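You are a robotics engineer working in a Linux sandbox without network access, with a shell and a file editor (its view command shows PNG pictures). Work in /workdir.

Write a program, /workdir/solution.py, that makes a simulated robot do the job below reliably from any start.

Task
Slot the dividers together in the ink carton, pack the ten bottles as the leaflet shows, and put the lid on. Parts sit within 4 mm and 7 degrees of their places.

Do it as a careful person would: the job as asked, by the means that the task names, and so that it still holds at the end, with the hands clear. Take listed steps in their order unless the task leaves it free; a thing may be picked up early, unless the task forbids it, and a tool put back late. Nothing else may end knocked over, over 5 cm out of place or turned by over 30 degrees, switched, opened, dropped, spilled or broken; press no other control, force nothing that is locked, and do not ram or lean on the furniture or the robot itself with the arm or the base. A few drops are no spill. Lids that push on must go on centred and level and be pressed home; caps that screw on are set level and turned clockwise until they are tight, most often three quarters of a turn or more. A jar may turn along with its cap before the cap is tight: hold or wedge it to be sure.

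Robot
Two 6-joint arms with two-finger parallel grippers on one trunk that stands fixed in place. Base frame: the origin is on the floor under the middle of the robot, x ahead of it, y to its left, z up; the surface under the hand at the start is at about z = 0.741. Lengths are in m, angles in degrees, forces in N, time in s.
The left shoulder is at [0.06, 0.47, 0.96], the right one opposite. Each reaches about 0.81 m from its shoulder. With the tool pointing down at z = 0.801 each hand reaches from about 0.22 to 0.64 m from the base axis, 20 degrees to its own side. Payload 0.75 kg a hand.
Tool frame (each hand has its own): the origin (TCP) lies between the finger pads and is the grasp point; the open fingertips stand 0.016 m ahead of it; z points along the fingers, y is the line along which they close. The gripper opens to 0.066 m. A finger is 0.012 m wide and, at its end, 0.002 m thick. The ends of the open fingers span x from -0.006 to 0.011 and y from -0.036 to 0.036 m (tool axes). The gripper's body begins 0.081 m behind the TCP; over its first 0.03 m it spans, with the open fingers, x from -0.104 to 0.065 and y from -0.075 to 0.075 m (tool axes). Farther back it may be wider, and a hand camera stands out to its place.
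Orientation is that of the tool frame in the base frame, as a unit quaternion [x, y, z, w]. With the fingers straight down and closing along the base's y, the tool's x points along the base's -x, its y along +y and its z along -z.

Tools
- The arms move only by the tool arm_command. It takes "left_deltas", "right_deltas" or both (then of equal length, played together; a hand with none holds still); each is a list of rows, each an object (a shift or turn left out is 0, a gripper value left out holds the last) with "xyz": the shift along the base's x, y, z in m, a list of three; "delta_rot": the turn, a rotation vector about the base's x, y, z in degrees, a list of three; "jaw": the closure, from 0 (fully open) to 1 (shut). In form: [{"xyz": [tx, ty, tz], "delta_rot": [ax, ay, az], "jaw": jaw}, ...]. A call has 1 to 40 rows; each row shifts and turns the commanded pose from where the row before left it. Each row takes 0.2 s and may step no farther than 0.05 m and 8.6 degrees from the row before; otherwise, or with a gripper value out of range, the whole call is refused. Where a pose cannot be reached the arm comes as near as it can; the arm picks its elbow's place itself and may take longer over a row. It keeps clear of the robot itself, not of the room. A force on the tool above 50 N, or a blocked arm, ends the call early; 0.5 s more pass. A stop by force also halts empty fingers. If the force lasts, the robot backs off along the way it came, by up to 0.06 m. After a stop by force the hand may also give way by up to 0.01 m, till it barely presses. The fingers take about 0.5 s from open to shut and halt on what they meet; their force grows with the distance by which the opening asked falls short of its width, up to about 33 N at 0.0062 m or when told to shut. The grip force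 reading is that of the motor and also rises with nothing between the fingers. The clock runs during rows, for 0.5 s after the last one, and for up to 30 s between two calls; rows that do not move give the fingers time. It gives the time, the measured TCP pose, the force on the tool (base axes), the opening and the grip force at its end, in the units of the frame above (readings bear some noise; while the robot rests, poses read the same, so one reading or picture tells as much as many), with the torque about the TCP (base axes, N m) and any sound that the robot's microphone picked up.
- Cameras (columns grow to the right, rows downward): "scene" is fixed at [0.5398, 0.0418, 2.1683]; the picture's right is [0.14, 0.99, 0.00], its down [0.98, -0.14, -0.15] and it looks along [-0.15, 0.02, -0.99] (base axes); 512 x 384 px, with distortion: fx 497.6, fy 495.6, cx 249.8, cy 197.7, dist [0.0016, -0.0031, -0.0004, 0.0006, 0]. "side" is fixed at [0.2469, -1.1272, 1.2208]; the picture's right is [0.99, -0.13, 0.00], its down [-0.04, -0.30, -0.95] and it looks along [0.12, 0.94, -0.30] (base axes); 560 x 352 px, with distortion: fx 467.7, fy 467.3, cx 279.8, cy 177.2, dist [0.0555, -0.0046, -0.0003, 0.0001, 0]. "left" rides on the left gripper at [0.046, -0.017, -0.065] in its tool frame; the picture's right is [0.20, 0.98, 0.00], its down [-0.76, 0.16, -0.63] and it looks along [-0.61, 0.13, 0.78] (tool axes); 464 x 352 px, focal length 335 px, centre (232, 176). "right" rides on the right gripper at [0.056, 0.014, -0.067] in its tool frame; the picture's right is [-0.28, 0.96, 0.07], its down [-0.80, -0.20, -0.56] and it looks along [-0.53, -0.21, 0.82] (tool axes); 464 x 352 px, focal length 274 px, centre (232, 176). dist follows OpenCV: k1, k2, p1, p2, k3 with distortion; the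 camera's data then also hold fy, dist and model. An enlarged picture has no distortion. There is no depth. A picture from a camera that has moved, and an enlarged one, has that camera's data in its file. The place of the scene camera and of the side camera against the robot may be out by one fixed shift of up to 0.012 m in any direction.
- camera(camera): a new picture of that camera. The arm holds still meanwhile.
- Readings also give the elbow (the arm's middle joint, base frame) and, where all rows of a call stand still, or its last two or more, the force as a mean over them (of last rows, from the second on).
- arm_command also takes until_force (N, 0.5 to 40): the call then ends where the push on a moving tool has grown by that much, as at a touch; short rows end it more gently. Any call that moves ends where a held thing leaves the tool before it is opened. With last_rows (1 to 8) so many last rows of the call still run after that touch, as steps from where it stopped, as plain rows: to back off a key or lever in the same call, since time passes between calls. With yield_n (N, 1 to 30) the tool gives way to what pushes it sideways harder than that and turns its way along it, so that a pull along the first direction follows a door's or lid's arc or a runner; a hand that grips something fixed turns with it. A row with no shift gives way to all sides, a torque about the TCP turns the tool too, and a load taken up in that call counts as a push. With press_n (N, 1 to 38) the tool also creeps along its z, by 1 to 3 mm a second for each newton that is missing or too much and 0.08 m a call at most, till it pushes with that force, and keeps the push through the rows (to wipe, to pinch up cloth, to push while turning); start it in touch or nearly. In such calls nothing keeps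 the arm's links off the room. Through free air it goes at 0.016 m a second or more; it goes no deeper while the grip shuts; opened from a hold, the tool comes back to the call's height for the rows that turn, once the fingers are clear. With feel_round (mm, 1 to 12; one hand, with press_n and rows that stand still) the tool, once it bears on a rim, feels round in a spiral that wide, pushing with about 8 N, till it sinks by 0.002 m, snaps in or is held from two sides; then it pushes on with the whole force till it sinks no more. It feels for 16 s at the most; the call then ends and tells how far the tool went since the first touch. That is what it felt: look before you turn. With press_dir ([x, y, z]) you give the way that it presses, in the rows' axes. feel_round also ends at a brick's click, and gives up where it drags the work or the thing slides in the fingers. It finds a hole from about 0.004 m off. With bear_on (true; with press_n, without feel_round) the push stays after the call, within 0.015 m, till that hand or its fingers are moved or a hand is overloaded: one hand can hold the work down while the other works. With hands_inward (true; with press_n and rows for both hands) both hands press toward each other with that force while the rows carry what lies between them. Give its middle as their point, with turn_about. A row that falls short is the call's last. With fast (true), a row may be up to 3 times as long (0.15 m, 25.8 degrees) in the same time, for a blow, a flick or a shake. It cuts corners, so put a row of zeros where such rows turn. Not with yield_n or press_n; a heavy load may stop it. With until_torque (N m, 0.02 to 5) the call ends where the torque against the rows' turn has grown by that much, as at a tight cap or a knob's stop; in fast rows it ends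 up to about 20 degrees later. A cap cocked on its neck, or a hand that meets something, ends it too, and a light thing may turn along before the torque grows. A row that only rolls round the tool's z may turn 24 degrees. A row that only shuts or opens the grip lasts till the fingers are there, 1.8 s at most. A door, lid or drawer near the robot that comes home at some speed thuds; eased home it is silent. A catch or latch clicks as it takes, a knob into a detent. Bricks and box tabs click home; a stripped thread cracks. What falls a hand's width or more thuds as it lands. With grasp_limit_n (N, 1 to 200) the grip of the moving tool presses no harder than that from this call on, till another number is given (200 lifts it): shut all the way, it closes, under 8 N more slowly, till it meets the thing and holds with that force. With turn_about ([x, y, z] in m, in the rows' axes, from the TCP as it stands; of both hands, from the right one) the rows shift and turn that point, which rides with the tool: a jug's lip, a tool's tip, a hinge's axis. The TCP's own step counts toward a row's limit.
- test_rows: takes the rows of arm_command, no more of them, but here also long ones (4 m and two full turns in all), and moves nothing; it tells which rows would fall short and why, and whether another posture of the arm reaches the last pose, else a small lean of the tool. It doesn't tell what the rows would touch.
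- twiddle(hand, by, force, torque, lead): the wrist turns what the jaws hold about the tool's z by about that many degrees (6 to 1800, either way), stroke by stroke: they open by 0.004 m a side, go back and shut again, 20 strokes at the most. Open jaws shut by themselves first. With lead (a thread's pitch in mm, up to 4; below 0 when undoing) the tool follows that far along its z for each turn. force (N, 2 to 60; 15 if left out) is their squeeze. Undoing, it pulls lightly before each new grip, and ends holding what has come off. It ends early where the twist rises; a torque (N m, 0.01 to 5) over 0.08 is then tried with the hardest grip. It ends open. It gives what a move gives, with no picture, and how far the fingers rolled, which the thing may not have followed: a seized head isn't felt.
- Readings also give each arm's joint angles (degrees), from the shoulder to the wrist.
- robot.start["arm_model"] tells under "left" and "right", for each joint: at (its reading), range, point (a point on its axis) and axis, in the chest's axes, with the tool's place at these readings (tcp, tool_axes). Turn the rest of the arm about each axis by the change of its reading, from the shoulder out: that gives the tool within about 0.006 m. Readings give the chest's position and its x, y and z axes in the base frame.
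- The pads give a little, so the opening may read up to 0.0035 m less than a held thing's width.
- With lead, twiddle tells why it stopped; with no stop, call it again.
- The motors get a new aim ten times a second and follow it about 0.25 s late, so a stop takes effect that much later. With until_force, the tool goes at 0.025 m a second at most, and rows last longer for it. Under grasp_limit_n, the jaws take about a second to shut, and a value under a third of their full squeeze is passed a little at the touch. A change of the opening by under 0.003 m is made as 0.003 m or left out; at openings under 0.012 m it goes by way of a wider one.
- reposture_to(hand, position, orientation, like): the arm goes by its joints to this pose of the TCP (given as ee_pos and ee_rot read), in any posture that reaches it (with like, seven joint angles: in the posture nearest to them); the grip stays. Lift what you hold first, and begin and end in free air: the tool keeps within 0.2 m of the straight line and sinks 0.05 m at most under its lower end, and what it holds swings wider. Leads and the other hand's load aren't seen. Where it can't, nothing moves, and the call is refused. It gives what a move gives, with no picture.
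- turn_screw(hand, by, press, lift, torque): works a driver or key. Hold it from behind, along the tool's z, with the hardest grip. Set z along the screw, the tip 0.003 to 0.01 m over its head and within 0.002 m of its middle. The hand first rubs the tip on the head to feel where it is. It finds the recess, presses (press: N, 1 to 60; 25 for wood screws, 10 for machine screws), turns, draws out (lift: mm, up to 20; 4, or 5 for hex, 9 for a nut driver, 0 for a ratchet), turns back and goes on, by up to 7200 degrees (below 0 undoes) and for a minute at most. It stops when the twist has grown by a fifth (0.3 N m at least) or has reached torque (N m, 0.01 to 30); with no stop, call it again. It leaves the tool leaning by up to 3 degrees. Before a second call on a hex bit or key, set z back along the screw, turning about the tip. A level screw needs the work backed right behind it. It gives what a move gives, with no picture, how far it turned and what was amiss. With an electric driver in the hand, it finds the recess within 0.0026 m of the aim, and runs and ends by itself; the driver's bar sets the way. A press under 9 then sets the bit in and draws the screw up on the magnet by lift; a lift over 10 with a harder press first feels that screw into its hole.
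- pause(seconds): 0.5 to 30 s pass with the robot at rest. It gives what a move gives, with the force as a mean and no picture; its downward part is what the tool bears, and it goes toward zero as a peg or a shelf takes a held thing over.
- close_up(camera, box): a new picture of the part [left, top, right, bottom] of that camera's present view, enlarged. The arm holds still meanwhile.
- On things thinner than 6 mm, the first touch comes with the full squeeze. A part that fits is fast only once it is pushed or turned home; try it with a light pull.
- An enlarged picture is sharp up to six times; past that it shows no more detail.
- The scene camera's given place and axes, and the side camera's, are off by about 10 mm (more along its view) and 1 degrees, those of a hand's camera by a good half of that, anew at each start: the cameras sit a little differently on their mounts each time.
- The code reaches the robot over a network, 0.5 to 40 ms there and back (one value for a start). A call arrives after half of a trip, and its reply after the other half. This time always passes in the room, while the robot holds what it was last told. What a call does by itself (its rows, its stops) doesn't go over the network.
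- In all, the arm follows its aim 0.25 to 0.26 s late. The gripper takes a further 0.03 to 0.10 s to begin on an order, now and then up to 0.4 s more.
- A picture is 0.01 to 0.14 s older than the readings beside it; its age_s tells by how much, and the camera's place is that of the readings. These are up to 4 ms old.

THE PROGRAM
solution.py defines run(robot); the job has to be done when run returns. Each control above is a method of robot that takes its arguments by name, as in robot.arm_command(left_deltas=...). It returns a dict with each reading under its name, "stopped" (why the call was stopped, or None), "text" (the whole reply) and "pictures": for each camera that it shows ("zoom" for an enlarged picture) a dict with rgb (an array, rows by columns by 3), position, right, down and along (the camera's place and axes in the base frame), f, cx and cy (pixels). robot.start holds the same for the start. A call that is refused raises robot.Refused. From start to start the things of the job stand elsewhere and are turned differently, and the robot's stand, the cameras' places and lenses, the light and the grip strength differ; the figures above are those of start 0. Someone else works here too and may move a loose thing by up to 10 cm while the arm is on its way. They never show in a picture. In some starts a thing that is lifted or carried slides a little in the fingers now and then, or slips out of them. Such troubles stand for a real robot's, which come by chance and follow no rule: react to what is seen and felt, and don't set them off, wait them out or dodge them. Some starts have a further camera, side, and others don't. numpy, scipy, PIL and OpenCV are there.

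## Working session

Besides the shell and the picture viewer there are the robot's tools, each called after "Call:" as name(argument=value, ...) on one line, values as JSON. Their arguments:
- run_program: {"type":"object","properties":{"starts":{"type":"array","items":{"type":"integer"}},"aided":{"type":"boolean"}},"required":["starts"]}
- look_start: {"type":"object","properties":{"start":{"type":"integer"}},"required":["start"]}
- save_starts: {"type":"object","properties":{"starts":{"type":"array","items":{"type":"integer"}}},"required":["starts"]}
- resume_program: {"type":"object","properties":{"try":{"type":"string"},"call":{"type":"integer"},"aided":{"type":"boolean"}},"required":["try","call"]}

Start 0 reads:
time: 0.0
left_ee_pos: [0.3788, 0.1777, 0.9871]
left_ee_rot: [0.001, 1.0, 0.005, -0.005]
left_force: [0.1, 0.6, -0.8]
left_torque: [-0.05, -0.06, 0.0]
left_finger_gap: 0.066
left_grasp_force: 0.2
left_joint angles: [42.5, 15.8, 0.0, 83.0, 0.0, 82.1, 42.4]
left_elbow: [0.163, 0.3758, 1.233]
right_ee_pos: [0.3336, -0.1174, 1.0172]
right_ee_rot: [-0.001, 1.0, -0.006, -0.004]
right_force: [0.5, -0.2, 0.3]
right_torque: [0.03, -0.06, 0.04]
right_finger_gap: 0.066
right_grasp_force: 0.1
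right_joint angles: [52.2, 18.1, 0.0, 73.8, 0.0, 89.1, 52.1]
right_elbow: [0.152, -0.3521, 1.227]
chest position: [-0.0001, 0.0002, 0.9599]
chest axes: [[1.0, -0.0004, 0.0], [0.0004, 1.0, 0.0], [0.0, 0.0, 1.0]]
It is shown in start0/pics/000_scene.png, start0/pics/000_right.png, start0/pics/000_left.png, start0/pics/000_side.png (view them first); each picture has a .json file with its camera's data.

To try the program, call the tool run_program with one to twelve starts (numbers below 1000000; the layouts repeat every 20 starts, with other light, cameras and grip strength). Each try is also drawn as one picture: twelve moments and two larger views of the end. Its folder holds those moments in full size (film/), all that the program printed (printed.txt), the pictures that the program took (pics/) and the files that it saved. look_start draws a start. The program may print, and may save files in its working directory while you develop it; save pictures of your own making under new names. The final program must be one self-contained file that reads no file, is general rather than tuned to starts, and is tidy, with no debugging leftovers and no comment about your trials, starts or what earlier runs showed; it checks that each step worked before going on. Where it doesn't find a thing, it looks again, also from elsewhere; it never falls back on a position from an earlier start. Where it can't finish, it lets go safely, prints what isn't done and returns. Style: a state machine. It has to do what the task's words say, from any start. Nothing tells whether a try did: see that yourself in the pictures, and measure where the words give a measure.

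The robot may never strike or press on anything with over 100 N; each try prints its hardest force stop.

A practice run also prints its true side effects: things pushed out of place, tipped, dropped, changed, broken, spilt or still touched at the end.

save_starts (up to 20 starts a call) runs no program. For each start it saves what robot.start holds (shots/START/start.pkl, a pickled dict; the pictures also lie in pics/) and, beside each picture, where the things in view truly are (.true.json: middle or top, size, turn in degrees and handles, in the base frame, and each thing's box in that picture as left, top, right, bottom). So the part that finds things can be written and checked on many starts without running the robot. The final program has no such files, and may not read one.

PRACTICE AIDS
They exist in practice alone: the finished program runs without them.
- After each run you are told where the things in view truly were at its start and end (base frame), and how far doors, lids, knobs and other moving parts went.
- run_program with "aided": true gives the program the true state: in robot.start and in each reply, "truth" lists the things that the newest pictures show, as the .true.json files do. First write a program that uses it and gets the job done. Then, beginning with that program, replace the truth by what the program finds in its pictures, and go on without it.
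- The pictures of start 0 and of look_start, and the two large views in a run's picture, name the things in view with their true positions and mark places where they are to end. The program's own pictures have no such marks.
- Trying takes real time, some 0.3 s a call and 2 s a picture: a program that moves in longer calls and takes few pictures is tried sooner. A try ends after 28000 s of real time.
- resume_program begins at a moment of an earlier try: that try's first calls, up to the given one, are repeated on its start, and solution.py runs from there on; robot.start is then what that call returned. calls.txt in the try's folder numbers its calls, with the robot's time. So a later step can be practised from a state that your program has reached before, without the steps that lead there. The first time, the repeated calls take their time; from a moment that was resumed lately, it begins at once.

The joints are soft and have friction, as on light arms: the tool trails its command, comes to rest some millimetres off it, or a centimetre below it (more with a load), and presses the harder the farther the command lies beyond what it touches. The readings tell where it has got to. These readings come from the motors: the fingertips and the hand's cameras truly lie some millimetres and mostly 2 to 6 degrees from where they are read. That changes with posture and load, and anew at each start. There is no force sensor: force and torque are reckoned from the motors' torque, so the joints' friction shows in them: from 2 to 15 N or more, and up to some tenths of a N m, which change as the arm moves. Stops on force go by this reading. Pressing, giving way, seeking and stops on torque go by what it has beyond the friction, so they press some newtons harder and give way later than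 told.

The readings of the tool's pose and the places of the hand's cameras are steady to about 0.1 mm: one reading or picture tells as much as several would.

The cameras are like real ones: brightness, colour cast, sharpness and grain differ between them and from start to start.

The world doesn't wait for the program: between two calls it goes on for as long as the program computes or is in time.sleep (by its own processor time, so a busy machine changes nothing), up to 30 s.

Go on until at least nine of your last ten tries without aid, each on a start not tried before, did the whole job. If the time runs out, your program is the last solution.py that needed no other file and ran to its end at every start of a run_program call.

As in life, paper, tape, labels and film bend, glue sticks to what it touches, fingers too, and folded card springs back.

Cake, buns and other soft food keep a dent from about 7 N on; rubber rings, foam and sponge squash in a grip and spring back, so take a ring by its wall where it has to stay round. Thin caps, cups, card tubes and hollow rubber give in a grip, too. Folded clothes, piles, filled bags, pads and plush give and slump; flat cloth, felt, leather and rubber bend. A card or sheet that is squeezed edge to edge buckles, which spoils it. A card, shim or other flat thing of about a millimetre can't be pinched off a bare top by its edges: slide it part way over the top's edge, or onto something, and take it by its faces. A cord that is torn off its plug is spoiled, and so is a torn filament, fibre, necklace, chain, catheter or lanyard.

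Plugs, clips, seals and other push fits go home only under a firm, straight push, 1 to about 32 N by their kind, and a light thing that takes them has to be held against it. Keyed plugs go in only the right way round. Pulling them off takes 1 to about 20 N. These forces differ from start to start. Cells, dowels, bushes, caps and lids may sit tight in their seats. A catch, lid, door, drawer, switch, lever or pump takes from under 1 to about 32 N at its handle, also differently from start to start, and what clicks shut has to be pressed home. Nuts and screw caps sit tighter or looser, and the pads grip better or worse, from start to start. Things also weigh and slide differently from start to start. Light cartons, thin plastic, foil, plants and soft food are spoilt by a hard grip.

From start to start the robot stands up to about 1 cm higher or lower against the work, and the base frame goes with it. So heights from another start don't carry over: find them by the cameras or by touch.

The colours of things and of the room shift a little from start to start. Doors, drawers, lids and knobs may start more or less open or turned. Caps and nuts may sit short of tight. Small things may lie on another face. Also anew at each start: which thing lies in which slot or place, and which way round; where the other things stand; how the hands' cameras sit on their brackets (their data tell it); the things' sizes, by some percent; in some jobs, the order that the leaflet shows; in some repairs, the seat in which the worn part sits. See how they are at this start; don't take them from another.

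```bash
cd /workdir && ls -laR . | head -50 && for f in start0/pics/*.json; do echo $f; cat $f; echo; done; nproc; free -g; python3 -c "import cv2,scipy,numpy;print(cv2.__version__,scipy.__version__,numpy.__version__)"; python3 --version
```

```text
.:
total 16
drwxr-xr-x  4 agent agent 4096 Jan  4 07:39 .
drwxr-xr-x 22 root  root  4096 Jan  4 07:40 ..
drwxr-xr-x  2 agent agent 4096 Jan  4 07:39 pics
drwxr-xr-x  3 agent agent 4096 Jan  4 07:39 start0

./pics:
total 8
drwxr-xr-x 2 agent agent 4096 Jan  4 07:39 .
drwxr-xr-x 4 agent agent 4096 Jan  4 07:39 ..

./start0:
total 12
drwxr-xr-x 3 agent agent 4096 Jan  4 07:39 .
drwxr-xr-x 4 agent agent 4096 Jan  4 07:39 ..
drwxr-xr-x 2 agent agent 4096 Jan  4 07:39 pics

./start0/pics:
total 1120
drwxr-xr-x 2 agent agent   4096 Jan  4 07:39 .
drwxr-xr-x 3 agent agent   4096 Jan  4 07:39 ..
-rw-r--r-- 1 agent agent    193 Jan  1  1970 000_left.json
-rw-r--r-- 1 agent agent 234606 Jan  1  1970 000_left.png
-rw-r--r-- 1 agent agent    199 Jan  1  1970 000_right.json
-rw-r--r-- 1 agent agent 250813 Jan  1  1970 000_right.png
-rw-r--r-- 1 agent agent    274 Jan  1  1970 000_scene.json
-rw-r--r-- 1 agent agent 328291 Jan  1  1970 000_scene.png
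-rw-r--r-- 1 agent agent    275 Jan  1  1970 000_side.json
-rw-r--r-- 1 agent agent 295997 Jan  1  1970 000_side.png
start0/pics/000_left.json
{"position": [0.3345, 0.1585, 1.0527], "right": [-0.2, 0.9796, 0.0163], "down": [0.771, 0.147, 0.6196], "along": [0.6046, 0.1365, -0.7847], "f": 335.0, "cx": 232.0, "cy": 176.0, "age_s": 0.047}
start0/pics/000_right.json
{"position": [0.278, -0.1024, 1.0846], "right": [0.2791, 0.9569, -0.0801], "down": [0.8076, -0.1888, 0.5586], "along": [0.5195, -0.2205, -0.8255], "f": 274.3, "cx": 232.0, "cy": 176.0, "age_s": 0.04}
start0/pics/000_scene.json
{"position": [0.5398, 0.0418, 2.1683], "right": [0.1386, 0.9904, 0.0], "down": [0.9785, -0.1369, -0.1545], "along": [-0.153, 0.0214, -0.988], "f": 497.6, "cx": 249.8, "cy": 197.7, "fy": 495.6, "dist": [0.0016, -0.0031, -0.0004, 0.0006, 0], "model": "radial", "age_s": 0.034}
start0/pics/000_side.json
{"position": [0.2469, -1.1272, 1.2208], "right": [0.9916, -0.1291, 0.0], "down": [-0.0391, -0.3004, -0.953], "along": [0.123, 0.945, -0.3029], "f": 467.7, "cx": 279.8, "cy": 177.2, "fy": 467.3, "dist": [0.0555, -0.0046, -0.0003, 0.0001, 0], "model": "radial", "age_s": 0.032}
2
               total        used        free      shared  buff/cache   available
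Mem:               3           0           3           0           0           3
Swap:              0           0           0
4.12.0 1.16.1 2.3.5
Python 3.13.15
```

View /workdir/start0/pics/000_scene.png

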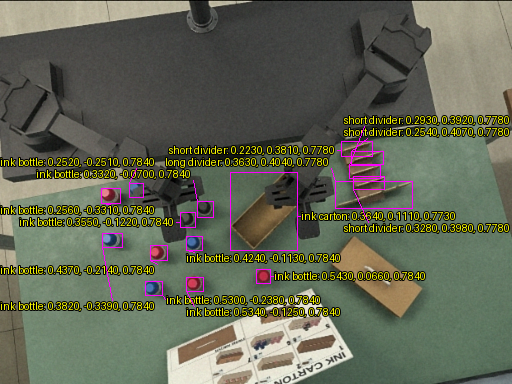

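View /workdir/start0/pics/000_right.png

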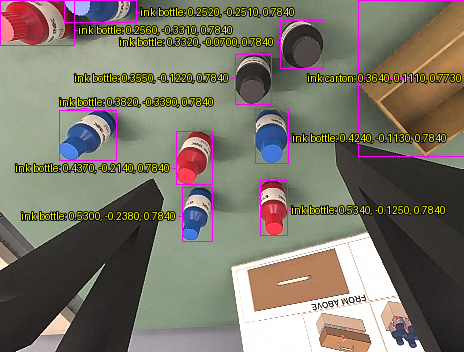

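View /workdir/start0/pics/000_left.png

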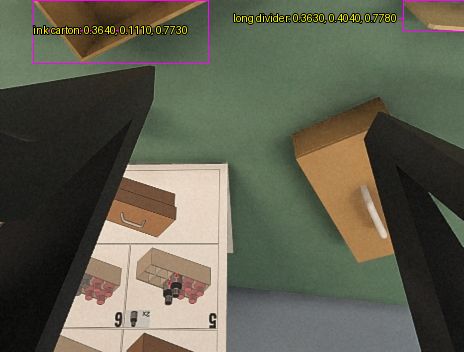

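View /workdir/start0/pics/000_side.png

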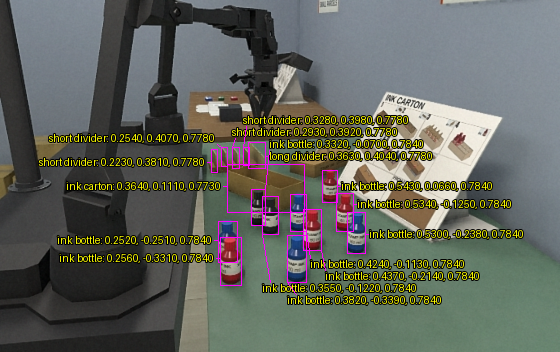

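Call:
save_starts(starts=[0,1,2,3,4,5,6,7,8,9,10,11,12,13,14,15,16,17,18,19])

```text
shots/0: start.pkl, pics/000_scene.true.json, pics/000_right.true.json, pics/000_left.true.json, pics/000_side.true.json
shots/1: start.pkl, pics/000_scene.true.json, pics/000_right.true.json, pics/000_left.true.json, pics/000_side.true.json
shots/2: start.pkl, pics/000_scene.true.json, pics/000_right.true.json, pics/000_left.true.json, pics/000_side.true.json
shots/3: start.pkl, pics/000_scene.true.json, pics/000_right.true.json, pics/000_left.true.json, pics/000_side.true.json
shots/4: start.pkl, pics/000_scene.true.json, pics/000_right.true.json, pics/000_left.true.json, pics/000_side.true.json
shots/5: start.pkl, pics/000_scene.true.json, pics/000_right.true.json, pics/000_left.true.json, pics/000_side.true.json
shots/6: start.pkl, pics/000_scene.true.json, pics/000_right.true.json, pics/000_left.true.json, pics/000_side.true.json
shots/7: start.pkl, pics/000_scene.true.json, pics/000_right.true.json, pics/000_left.true.json, pics/000_side.true.json
shots/8: start.pkl, pics/000_scene.true.json, pics/000_right.true.json, pics/000_left.true.json, pics/000_side.true.json
shots/9: start.pkl, pics/000_scene.true.json, pics/000_right.true.json, pics/000_left.true.json, pics/000_side.true.json
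shots/10: start.pkl, pics/000_scene.true.json, pics/000_right.true.json, pics/000_left.true.json, pics/000_side.true.json
shots/11: start.pkl, pics/000_scene.true.json, pics/000_right.true.json, pics/000_left.true.json, pics/000_side.true.json
shots/12: start.pkl, pics/000_scene.true.json, pics/000_right.true.json, pics/000_left.true.json, pics/000_side.true.json
shots/13: start.pkl, pics/000_scene.true.json, pics/000_right.true.json, pics/000_left.true.json, pics/000_side.true.json
shots/14: start.pkl, pics/000_scene.true.json, pics/000_right.true.json, pics/000_left.true.json, pics/000_side.true.json
shots/15: start.pkl, pics/000_scene.true.json, pics/000_right.true.json, pics/000_left.true.json, pics/000_side.true.json
shots/16: start.pkl, pics/000_scene.true.json, pics/000_right.true.json, pics/000_left.true.json, pics/000_side.true.json
shots/17: start.pkl, pics/000_scene.true.json, pics/000_right.true.json, pics/000_left.true.json, pics/000_side.true.json
shots/18: start.pkl, pics/000_scene.true.json, pics/000_right.true.json, pics/000_left.true.json, pics/000_side.true.json
shots/19: start.pkl, pics/000_scene.true.json, pics/000_right.true.json, pics/000_left.true.json, pics/000_side.true.json
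```

```bash
cd /workdir && ls -la shots/0 shots/0/pics; cat shots/0/pics/000_scene.true.json; echo; python3 -c "
import pickle
d=pickle.load(open('shots/0/start.pkl','rb'))
for k,v in d.items():
    if k=='pictures':
        for c,p in v.items(): print(c,{a:(b.shape if a=='rgb' else b) for a,b in p.items()})
    else: print(k,':',v)
"
```

```text
shots/0:
total 2128
drwxr-xr-x  3 agent agent    4096 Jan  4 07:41 .
drwxr-xr-x 22 agent agent    4096 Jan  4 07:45 ..
drwxr-xr-x  2 agent agent    4096 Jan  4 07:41 pics
-rw-r--r--  1 agent agent 2166388 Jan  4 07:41 start.pkl

shots/0/pics:
total 1120
drwxr-xr-x 2 agent agent   4096 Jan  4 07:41 .
drwxr-xr-x 3 agent agent   4096 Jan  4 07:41 ..
-rw-r--r-- 1 agent agent    193 Jan  1  1970 000_left.json
-rw-r--r-- 1 agent agent 249452 Jan  1  1970 000_left.png
-rw-r--r-- 1 agent agent   2385 Jan  1  1970 000_left.true.json
-rw-r--r-- 1 agent agent    199 Jan  1  1970 000_right.json
-rw-r--r-- 1 agent agent 244442 Jan  1  1970 000_right.png
-rw-r--r-- 1 agent agent   2608 Jan  1  1970 000_right.true.json
-rw-r--r-- 1 agent agent    274 Jan  1  1970 000_scene.json
-rw-r--r-- 1 agent agent 319758 Jan  1  1970 000_scene.png
-rw-r--r-- 1 agent agent   2798 Jan  1  1970 000_scene.true.json
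-rw-r--r-- 1 agent agent    275 Jan  1  1970 000_side.json
-rw-r--r-- 1 agent agent 284629 Jan  1  1970 000_side.png
-rw-r--r-- 1 agent agent   2798 Jan  1  1970 000_side.true.json
{"time_s": 0.0, "things": [{"name": "ink carton", "centre": [0.364, 0.111, 0.773], "size": [0.221, 0.091, 0.063], "yaw": 127.0, "tilt": 0, "foot_top_z": [0.741, 0.804], "box": [230, 172, 297, 250]}, {"name": "long divider", "centre": [0.363, 0.404, 0.778], "size": [0.214, 0.003, 0.057], "yaw": 99.0, "tilt": 0, "foot_top_z": [0.749, 0.806], "box": [335, 181, 412, 208]}, {"name": "short divider", "centre": [0.223, 0.381, 0.778], "size": [0.083, 0.003, 0.057], "yaw": 99.0, "tilt": 0, "foot_top_z": [0.749, 0.806], "box": [341, 141, 372, 156]}, {"name": "short divider", "centre": [0.254, 0.407, 0.778], "size": [0.083, 0.003, 0.057], "yaw": 100.0, "tilt": 0, "foot_top_z": [0.749, 0.806], "box": [351, 151, 383, 164]}, {"name": "short divider", "centre": [0.293, 0.392, 0.778], "size": [0.083, 0.003, 0.057], "yaw": 99.0, "tilt": 0, "foot_top_z": [0.749, 0.806], "box": [349, 165, 380, 178]}, {"name": "short divider", "centre": [0.328, 0.398, 0.778], "size": [0.083, 0.003, 0.057], "yaw": 99.0, "tilt": 0, "foot_top_z": [0.749, 0.806], "box": [353, 176, 384, 189]}, {"name": "ink bottle", "centre": [0.543, 0.066, 0.784], "size": [0.038, 0.038, 0.085], "yaw": -74.0, "tilt": 0, "foot_top_z": [0.741, 0.826], "box": [256, 269, 270, 283]}, {"name": "ink bottle", "centre": [0.256, -0.331, 0.784], "size": [0.038, 0.038, 0.085], "yaw": 19.0, "tilt": 0, "foot_top_z": [0.741, 0.826], "box": [101, 188, 120, 203]}, {"name": "ink bottle", "centre": [0.332, -0.07, 0.784], "size": [0.038, 0.038, 0.085], "yaw": -104.0, "tilt": 0, "foot_top_z": [0.741, 0.826], "box": [197, 201, 213, 217]}, {"name": "ink bottle", "centre": [0.424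, -0.113, 0.784], "size": [0.038, 0.038, 0.085], "yaw": -79.0, "tilt": 0, "foot_top_z": [0.741, 0.826], "box": [186, 236, 202, 250]}, {"name": "ink bottle", "centre": [0.53, -0.238, 0.784], "size": [0.038, 0.038, 0.085], "yaw": 69.0, "tilt": 0, "foot_top_z": [0.741, 0.826], "box": [145, 281, 162, 295]}, {"name": "ink bottle", "centre": [0.437, -0.214, 0.784], "size": [0.038, 0.038, 0.085], "yaw": -76.0, "tilt": 0, "foot_top_z": [0.741, 0.826], "box": [150, 245, 167, 260]}, {"name": "ink bottle", "centre": [0.534, -0.125, 0.784], "size": [0.038, 0.038, 0.085], "yaw": -100.0, "tilt": 0, "foot_top_z": [0.741, 0.826], "box": [186, 277, 203, 291]}, {"name": "ink bottle", "centre": [0.355, -0.122, 0.784], "size": [0.038, 0.038, 0.085], "yaw": -165.0, "tilt": 0, "foot_top_z": [0.741, 0.826], "box": [180, 212, 195, 227]}, {"name": "ink bottle", "centre": [0.252, -0.251, 0.784], "size": [0.038, 0.038, 0.085], "yaw": -95.0, "tilt": 0, "foot_top_z": [0.741, 0.826], "box": [129, 183, 143, 197]}, {"name": "ink bottle", "centre": [0.382, -0.339, 0.784], "size": [0.038, 0.038, 0.085], "yaw": -117.0, "tilt": 0, "foot_top_z": [0.741, 0.826], "box": [102, 233, 122, 247]}]}
stopped : None
text : time: 0.0
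left_ee_pos: [0.3788, 0.1777, 0.9871]
left_ee_rot: [0.001, 1.0, 0.005, -0.005]
left_force: [0.1, 0.6, -0.8]
left_torque: [-0.05, -0.06, 0.0]
left_finger_gap: 0.066
left_grasp_force: 0.2
left_joint angles: [42.5, 15.8, 0.0, 83.0, 0.0, 82.1, 42.4]
left_elbow: [0.163, 0.3758, 1.233]
right_ee_pos: [0.3336, -0.1174, 1.0172]
right_ee_rot: [-0.001, 1.0, -0.006, -0.004]
right_force: [0.5, -0.2, 0.3]
right_torque: [0.03, -0.06, 0.04]
right_finger_gap: 0.066
right_grasp_force: 0.1
right_joint angles: [52.2, 18.1, 0.0, 73.8, 0.0, 89.1, 52.1]
right_elbow: [0.152, -0.3521, 1.227]
chest position: [-0.0001, 0.0002, 0.9599]
chest axes: [[1.0, -0.0004, 0.0], [0.0004, 1.0, 0.0], [0.0, 0.0, 1.0]]
time : 0.0
left_ee_pos : [0.3788, 0.1777, 0.9871]
left_ee_rot : [0.001, 1.0, 0.005, -0.005]
left_force : [0.1, 0.6, -0.8]
left_torque : [-0.05, -0.06, 0.0]
left_finger_gap : 0.066
left_grasp_force : 0.2
left_joint angles : [42.5, 15.8, 0.0, 83.0, 0.0, 82.1, 42.4]
left_elbow : [0.163, 0.3758, 1.233]
right_ee_pos : [0.3336, -0.1174, 1.0172]
right_ee_rot : [-0.001, 1.0, -0.006, -0.004]
right_force : [0.5, -0.2, 0.3]
right_torque : [0.03, -0.06, 0.04]
right_finger_gap : 0.066
right_grasp_force : 0.1
right_joint angles : [52.2, 18.1, 0.0, 73.8, 0.0, 89.1, 52.1]
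right_elbow : [0.152, -0.3521, 1.227]
chest position : [-0.0001, 0.0002, 0.9599]
chest axes : [[1.0, -0.0004, 0.0], [0.0004, 1.0, 0.0], [0.0, 0.0, 1.0]]
scene {'position': array([0.5398, 0.0418, 2.1683]), 'right': array([0.1386, 0.9904, 0.    ]), 'down': array([ 0.9785, -0.1369, -0.1545]), 'along': array([-0.153 ,  0.0214, -0.988 ]), 'f': 497.6, 'cx': 249.8, 'cy': 197.7, 'fy': 495.6, 'dist': array([ 0.0016, -0.0031, -0.0004,  0.0006,  0.    ]), 'model': 'radial', 'age_s': 0.034, 'rgb': (384, 512, 3)}
right {'position': array([ 0.278 , -0.1024,  1.0846]), 'right': array([ 0.2791,  0.9569, -0.0801]), 'down': array([ 0.8076, -0.1888,  0.5586]), 'along': array([ 0.5195, -0.2205, -0.8255]), 'f': 274.3, 'cx': 232.0, 'cy': 176.0, 'age_s': 0.04, 'rgb': (352, 464, 3)}
left {'position': array([0.3345, 0.1585, 1.0527]), 'right': array([-0.2   ,  0.9796,  0.0163]), 'down': array([0.771 , 0.147 , 0.6196]), 'along': array([ 0.6046,  0.1365, -0.7847]), 'f': 335.0, 'cx': 232.0, 'cy': 176.0, 'age_s': 0.047, 'rgb': (352, 464, 3)}
side {'position': array([ 0.2469, -1.1272,  1.2208]), 'right': array([ 0.9916, -0.1291,  0.    ]), 'down': array([-0.0391, -0.3004, -0.953 ]), 'along': array([ 0.123 ,  0.945 , -0.3029]), 'f': 467.7, 'cx': 279.8, 'cy': 177.2, 'fy': 467.3, 'dist': array([ 0.0555, -0.0046, -0.0003,  0.0001,  0.    ]), 'model': 'radial', 'age_s': 0.032, 'rgb': (352, 560, 3)}
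arm_model : {'left': {'at': [42.51, 15.78, 0.0, 82.99, -0.01, 82.08, 42.42], 'range': [[-175.0, 175.0], [-104.0, 70.0], [0.0, 0.0], [2.0, 178.0], [-175.0, 175.0], [-105.0, 126.0], [-175.0, 175.0]], 'point': [[0.06, 0.47, -0.048], [0.06, 0.47, 0.0], [0.06, 0.47, 0.0], [0.1624, 0.3762, 0.2725], [0.3081, 0.2426, 0.242], [0.3809, 0.1758, 0.2268], [0.3798, 0.1769, 0.122]], 'axis': [[0.0, 0.0, -1.0], [0.6757, 0.7372, 0.0], [0.0, 0.0, 0.0], [0.6757, 0.7372, 0.0], [-0.7285, 0.6678, 0.1525], [0.6757, 0.7371, 0.0002], [0.0108, -0.0102, 0.9999]], 'slides': [False, False, False, False, False, False, False], 'tcp': [0.3788, 0.1779, 0.027], 'tool_axes': [[-0.9999, 0.0007, 0.0101], [0.0008, 0.9999, 0.0102], [-0.01, 0.0102, -0.9999]]}, 'right': {'at': [52.18, 18.07, 0.0, 73.79, 0.0, 89.05, 52.05], 'range': [[-175.0, 175.0], [-104.0, 70.0], [0.0, 0.0], [2.0, 178.0], [-175.0, 175.0], [-105.0, 126.0], [-175.0, 175.0]], 'point': [[0.06, -0.47, -0.0481], [0.06, -0.47, 0.0], [0.06, -0.47, 0.0], [0.1518, -0.3518, 0.2667], [0.2743, -0.1939, 0.2603], [0.3356, -0.1149, 0.257], [0.3346, -0.1162, 0.1523]], 'axis': [[0.0, 0.0, 1.0], [-0.7899, 0.6132, 0.0], [0.0, 0.0, 0.0], [-0.7899, 0.6132, 0.0], [0.6129, 0.7895, -0.0323], [-0.7899, 0.6132, 0.0], [-0.0096, -0.0125, -0.9999]], 'slides': [False, False, False, False, False, False, False], 'tcp': [0.3338, -0.1174, 0.0573], 'tool_axes': [[-1.0, -0.0014, 0.0088], [-0.0015, 0.9999, -0.0124], [-0.0088, -0.0125, -0.9999]]}}
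```

```bash
cd /workdir && mkdir -p v && python3 -c "
import cv2,numpy as np
for k in range(0,20,6):
    ims=[cv2.imread(f'shots/{i}/pics/000_scene.png') for i in range(k,min(k+6,20))]
    for i,im in enumerate(ims): cv2.putText(im,str(k+i),(5,20),0,0.7,(0,255,255),2)
    print([im.shape for im in ims])
    ims=[cv2.resize(im,(640,480),interpolation=cv2.INTER_CUBIC) for im in ims]
    while len(ims)<6: ims.append(ims[0]*0)
    cv2.imwrite(f'v/sc{k}.png',np.vstack([np.hstack(ims[:3]),np.hstack(ims[3:])]))
"
```

```text
[(384, 512, 3), (384, 512, 3), (384, 512, 3), (384, 512, 3), (384, 512, 3), (384, 512, 3)]
[(384, 512, 3), (384, 512, 3), (384, 512, 3), (384, 512, 3), (384, 512, 3), (384, 512, 3)]
[(384, 512, 3), (384, 512, 3), (384, 512, 3), (384, 512, 3), (384, 512, 3), (384, 512, 3)]
[(384, 512, 3), (384, 512, 3)]
```

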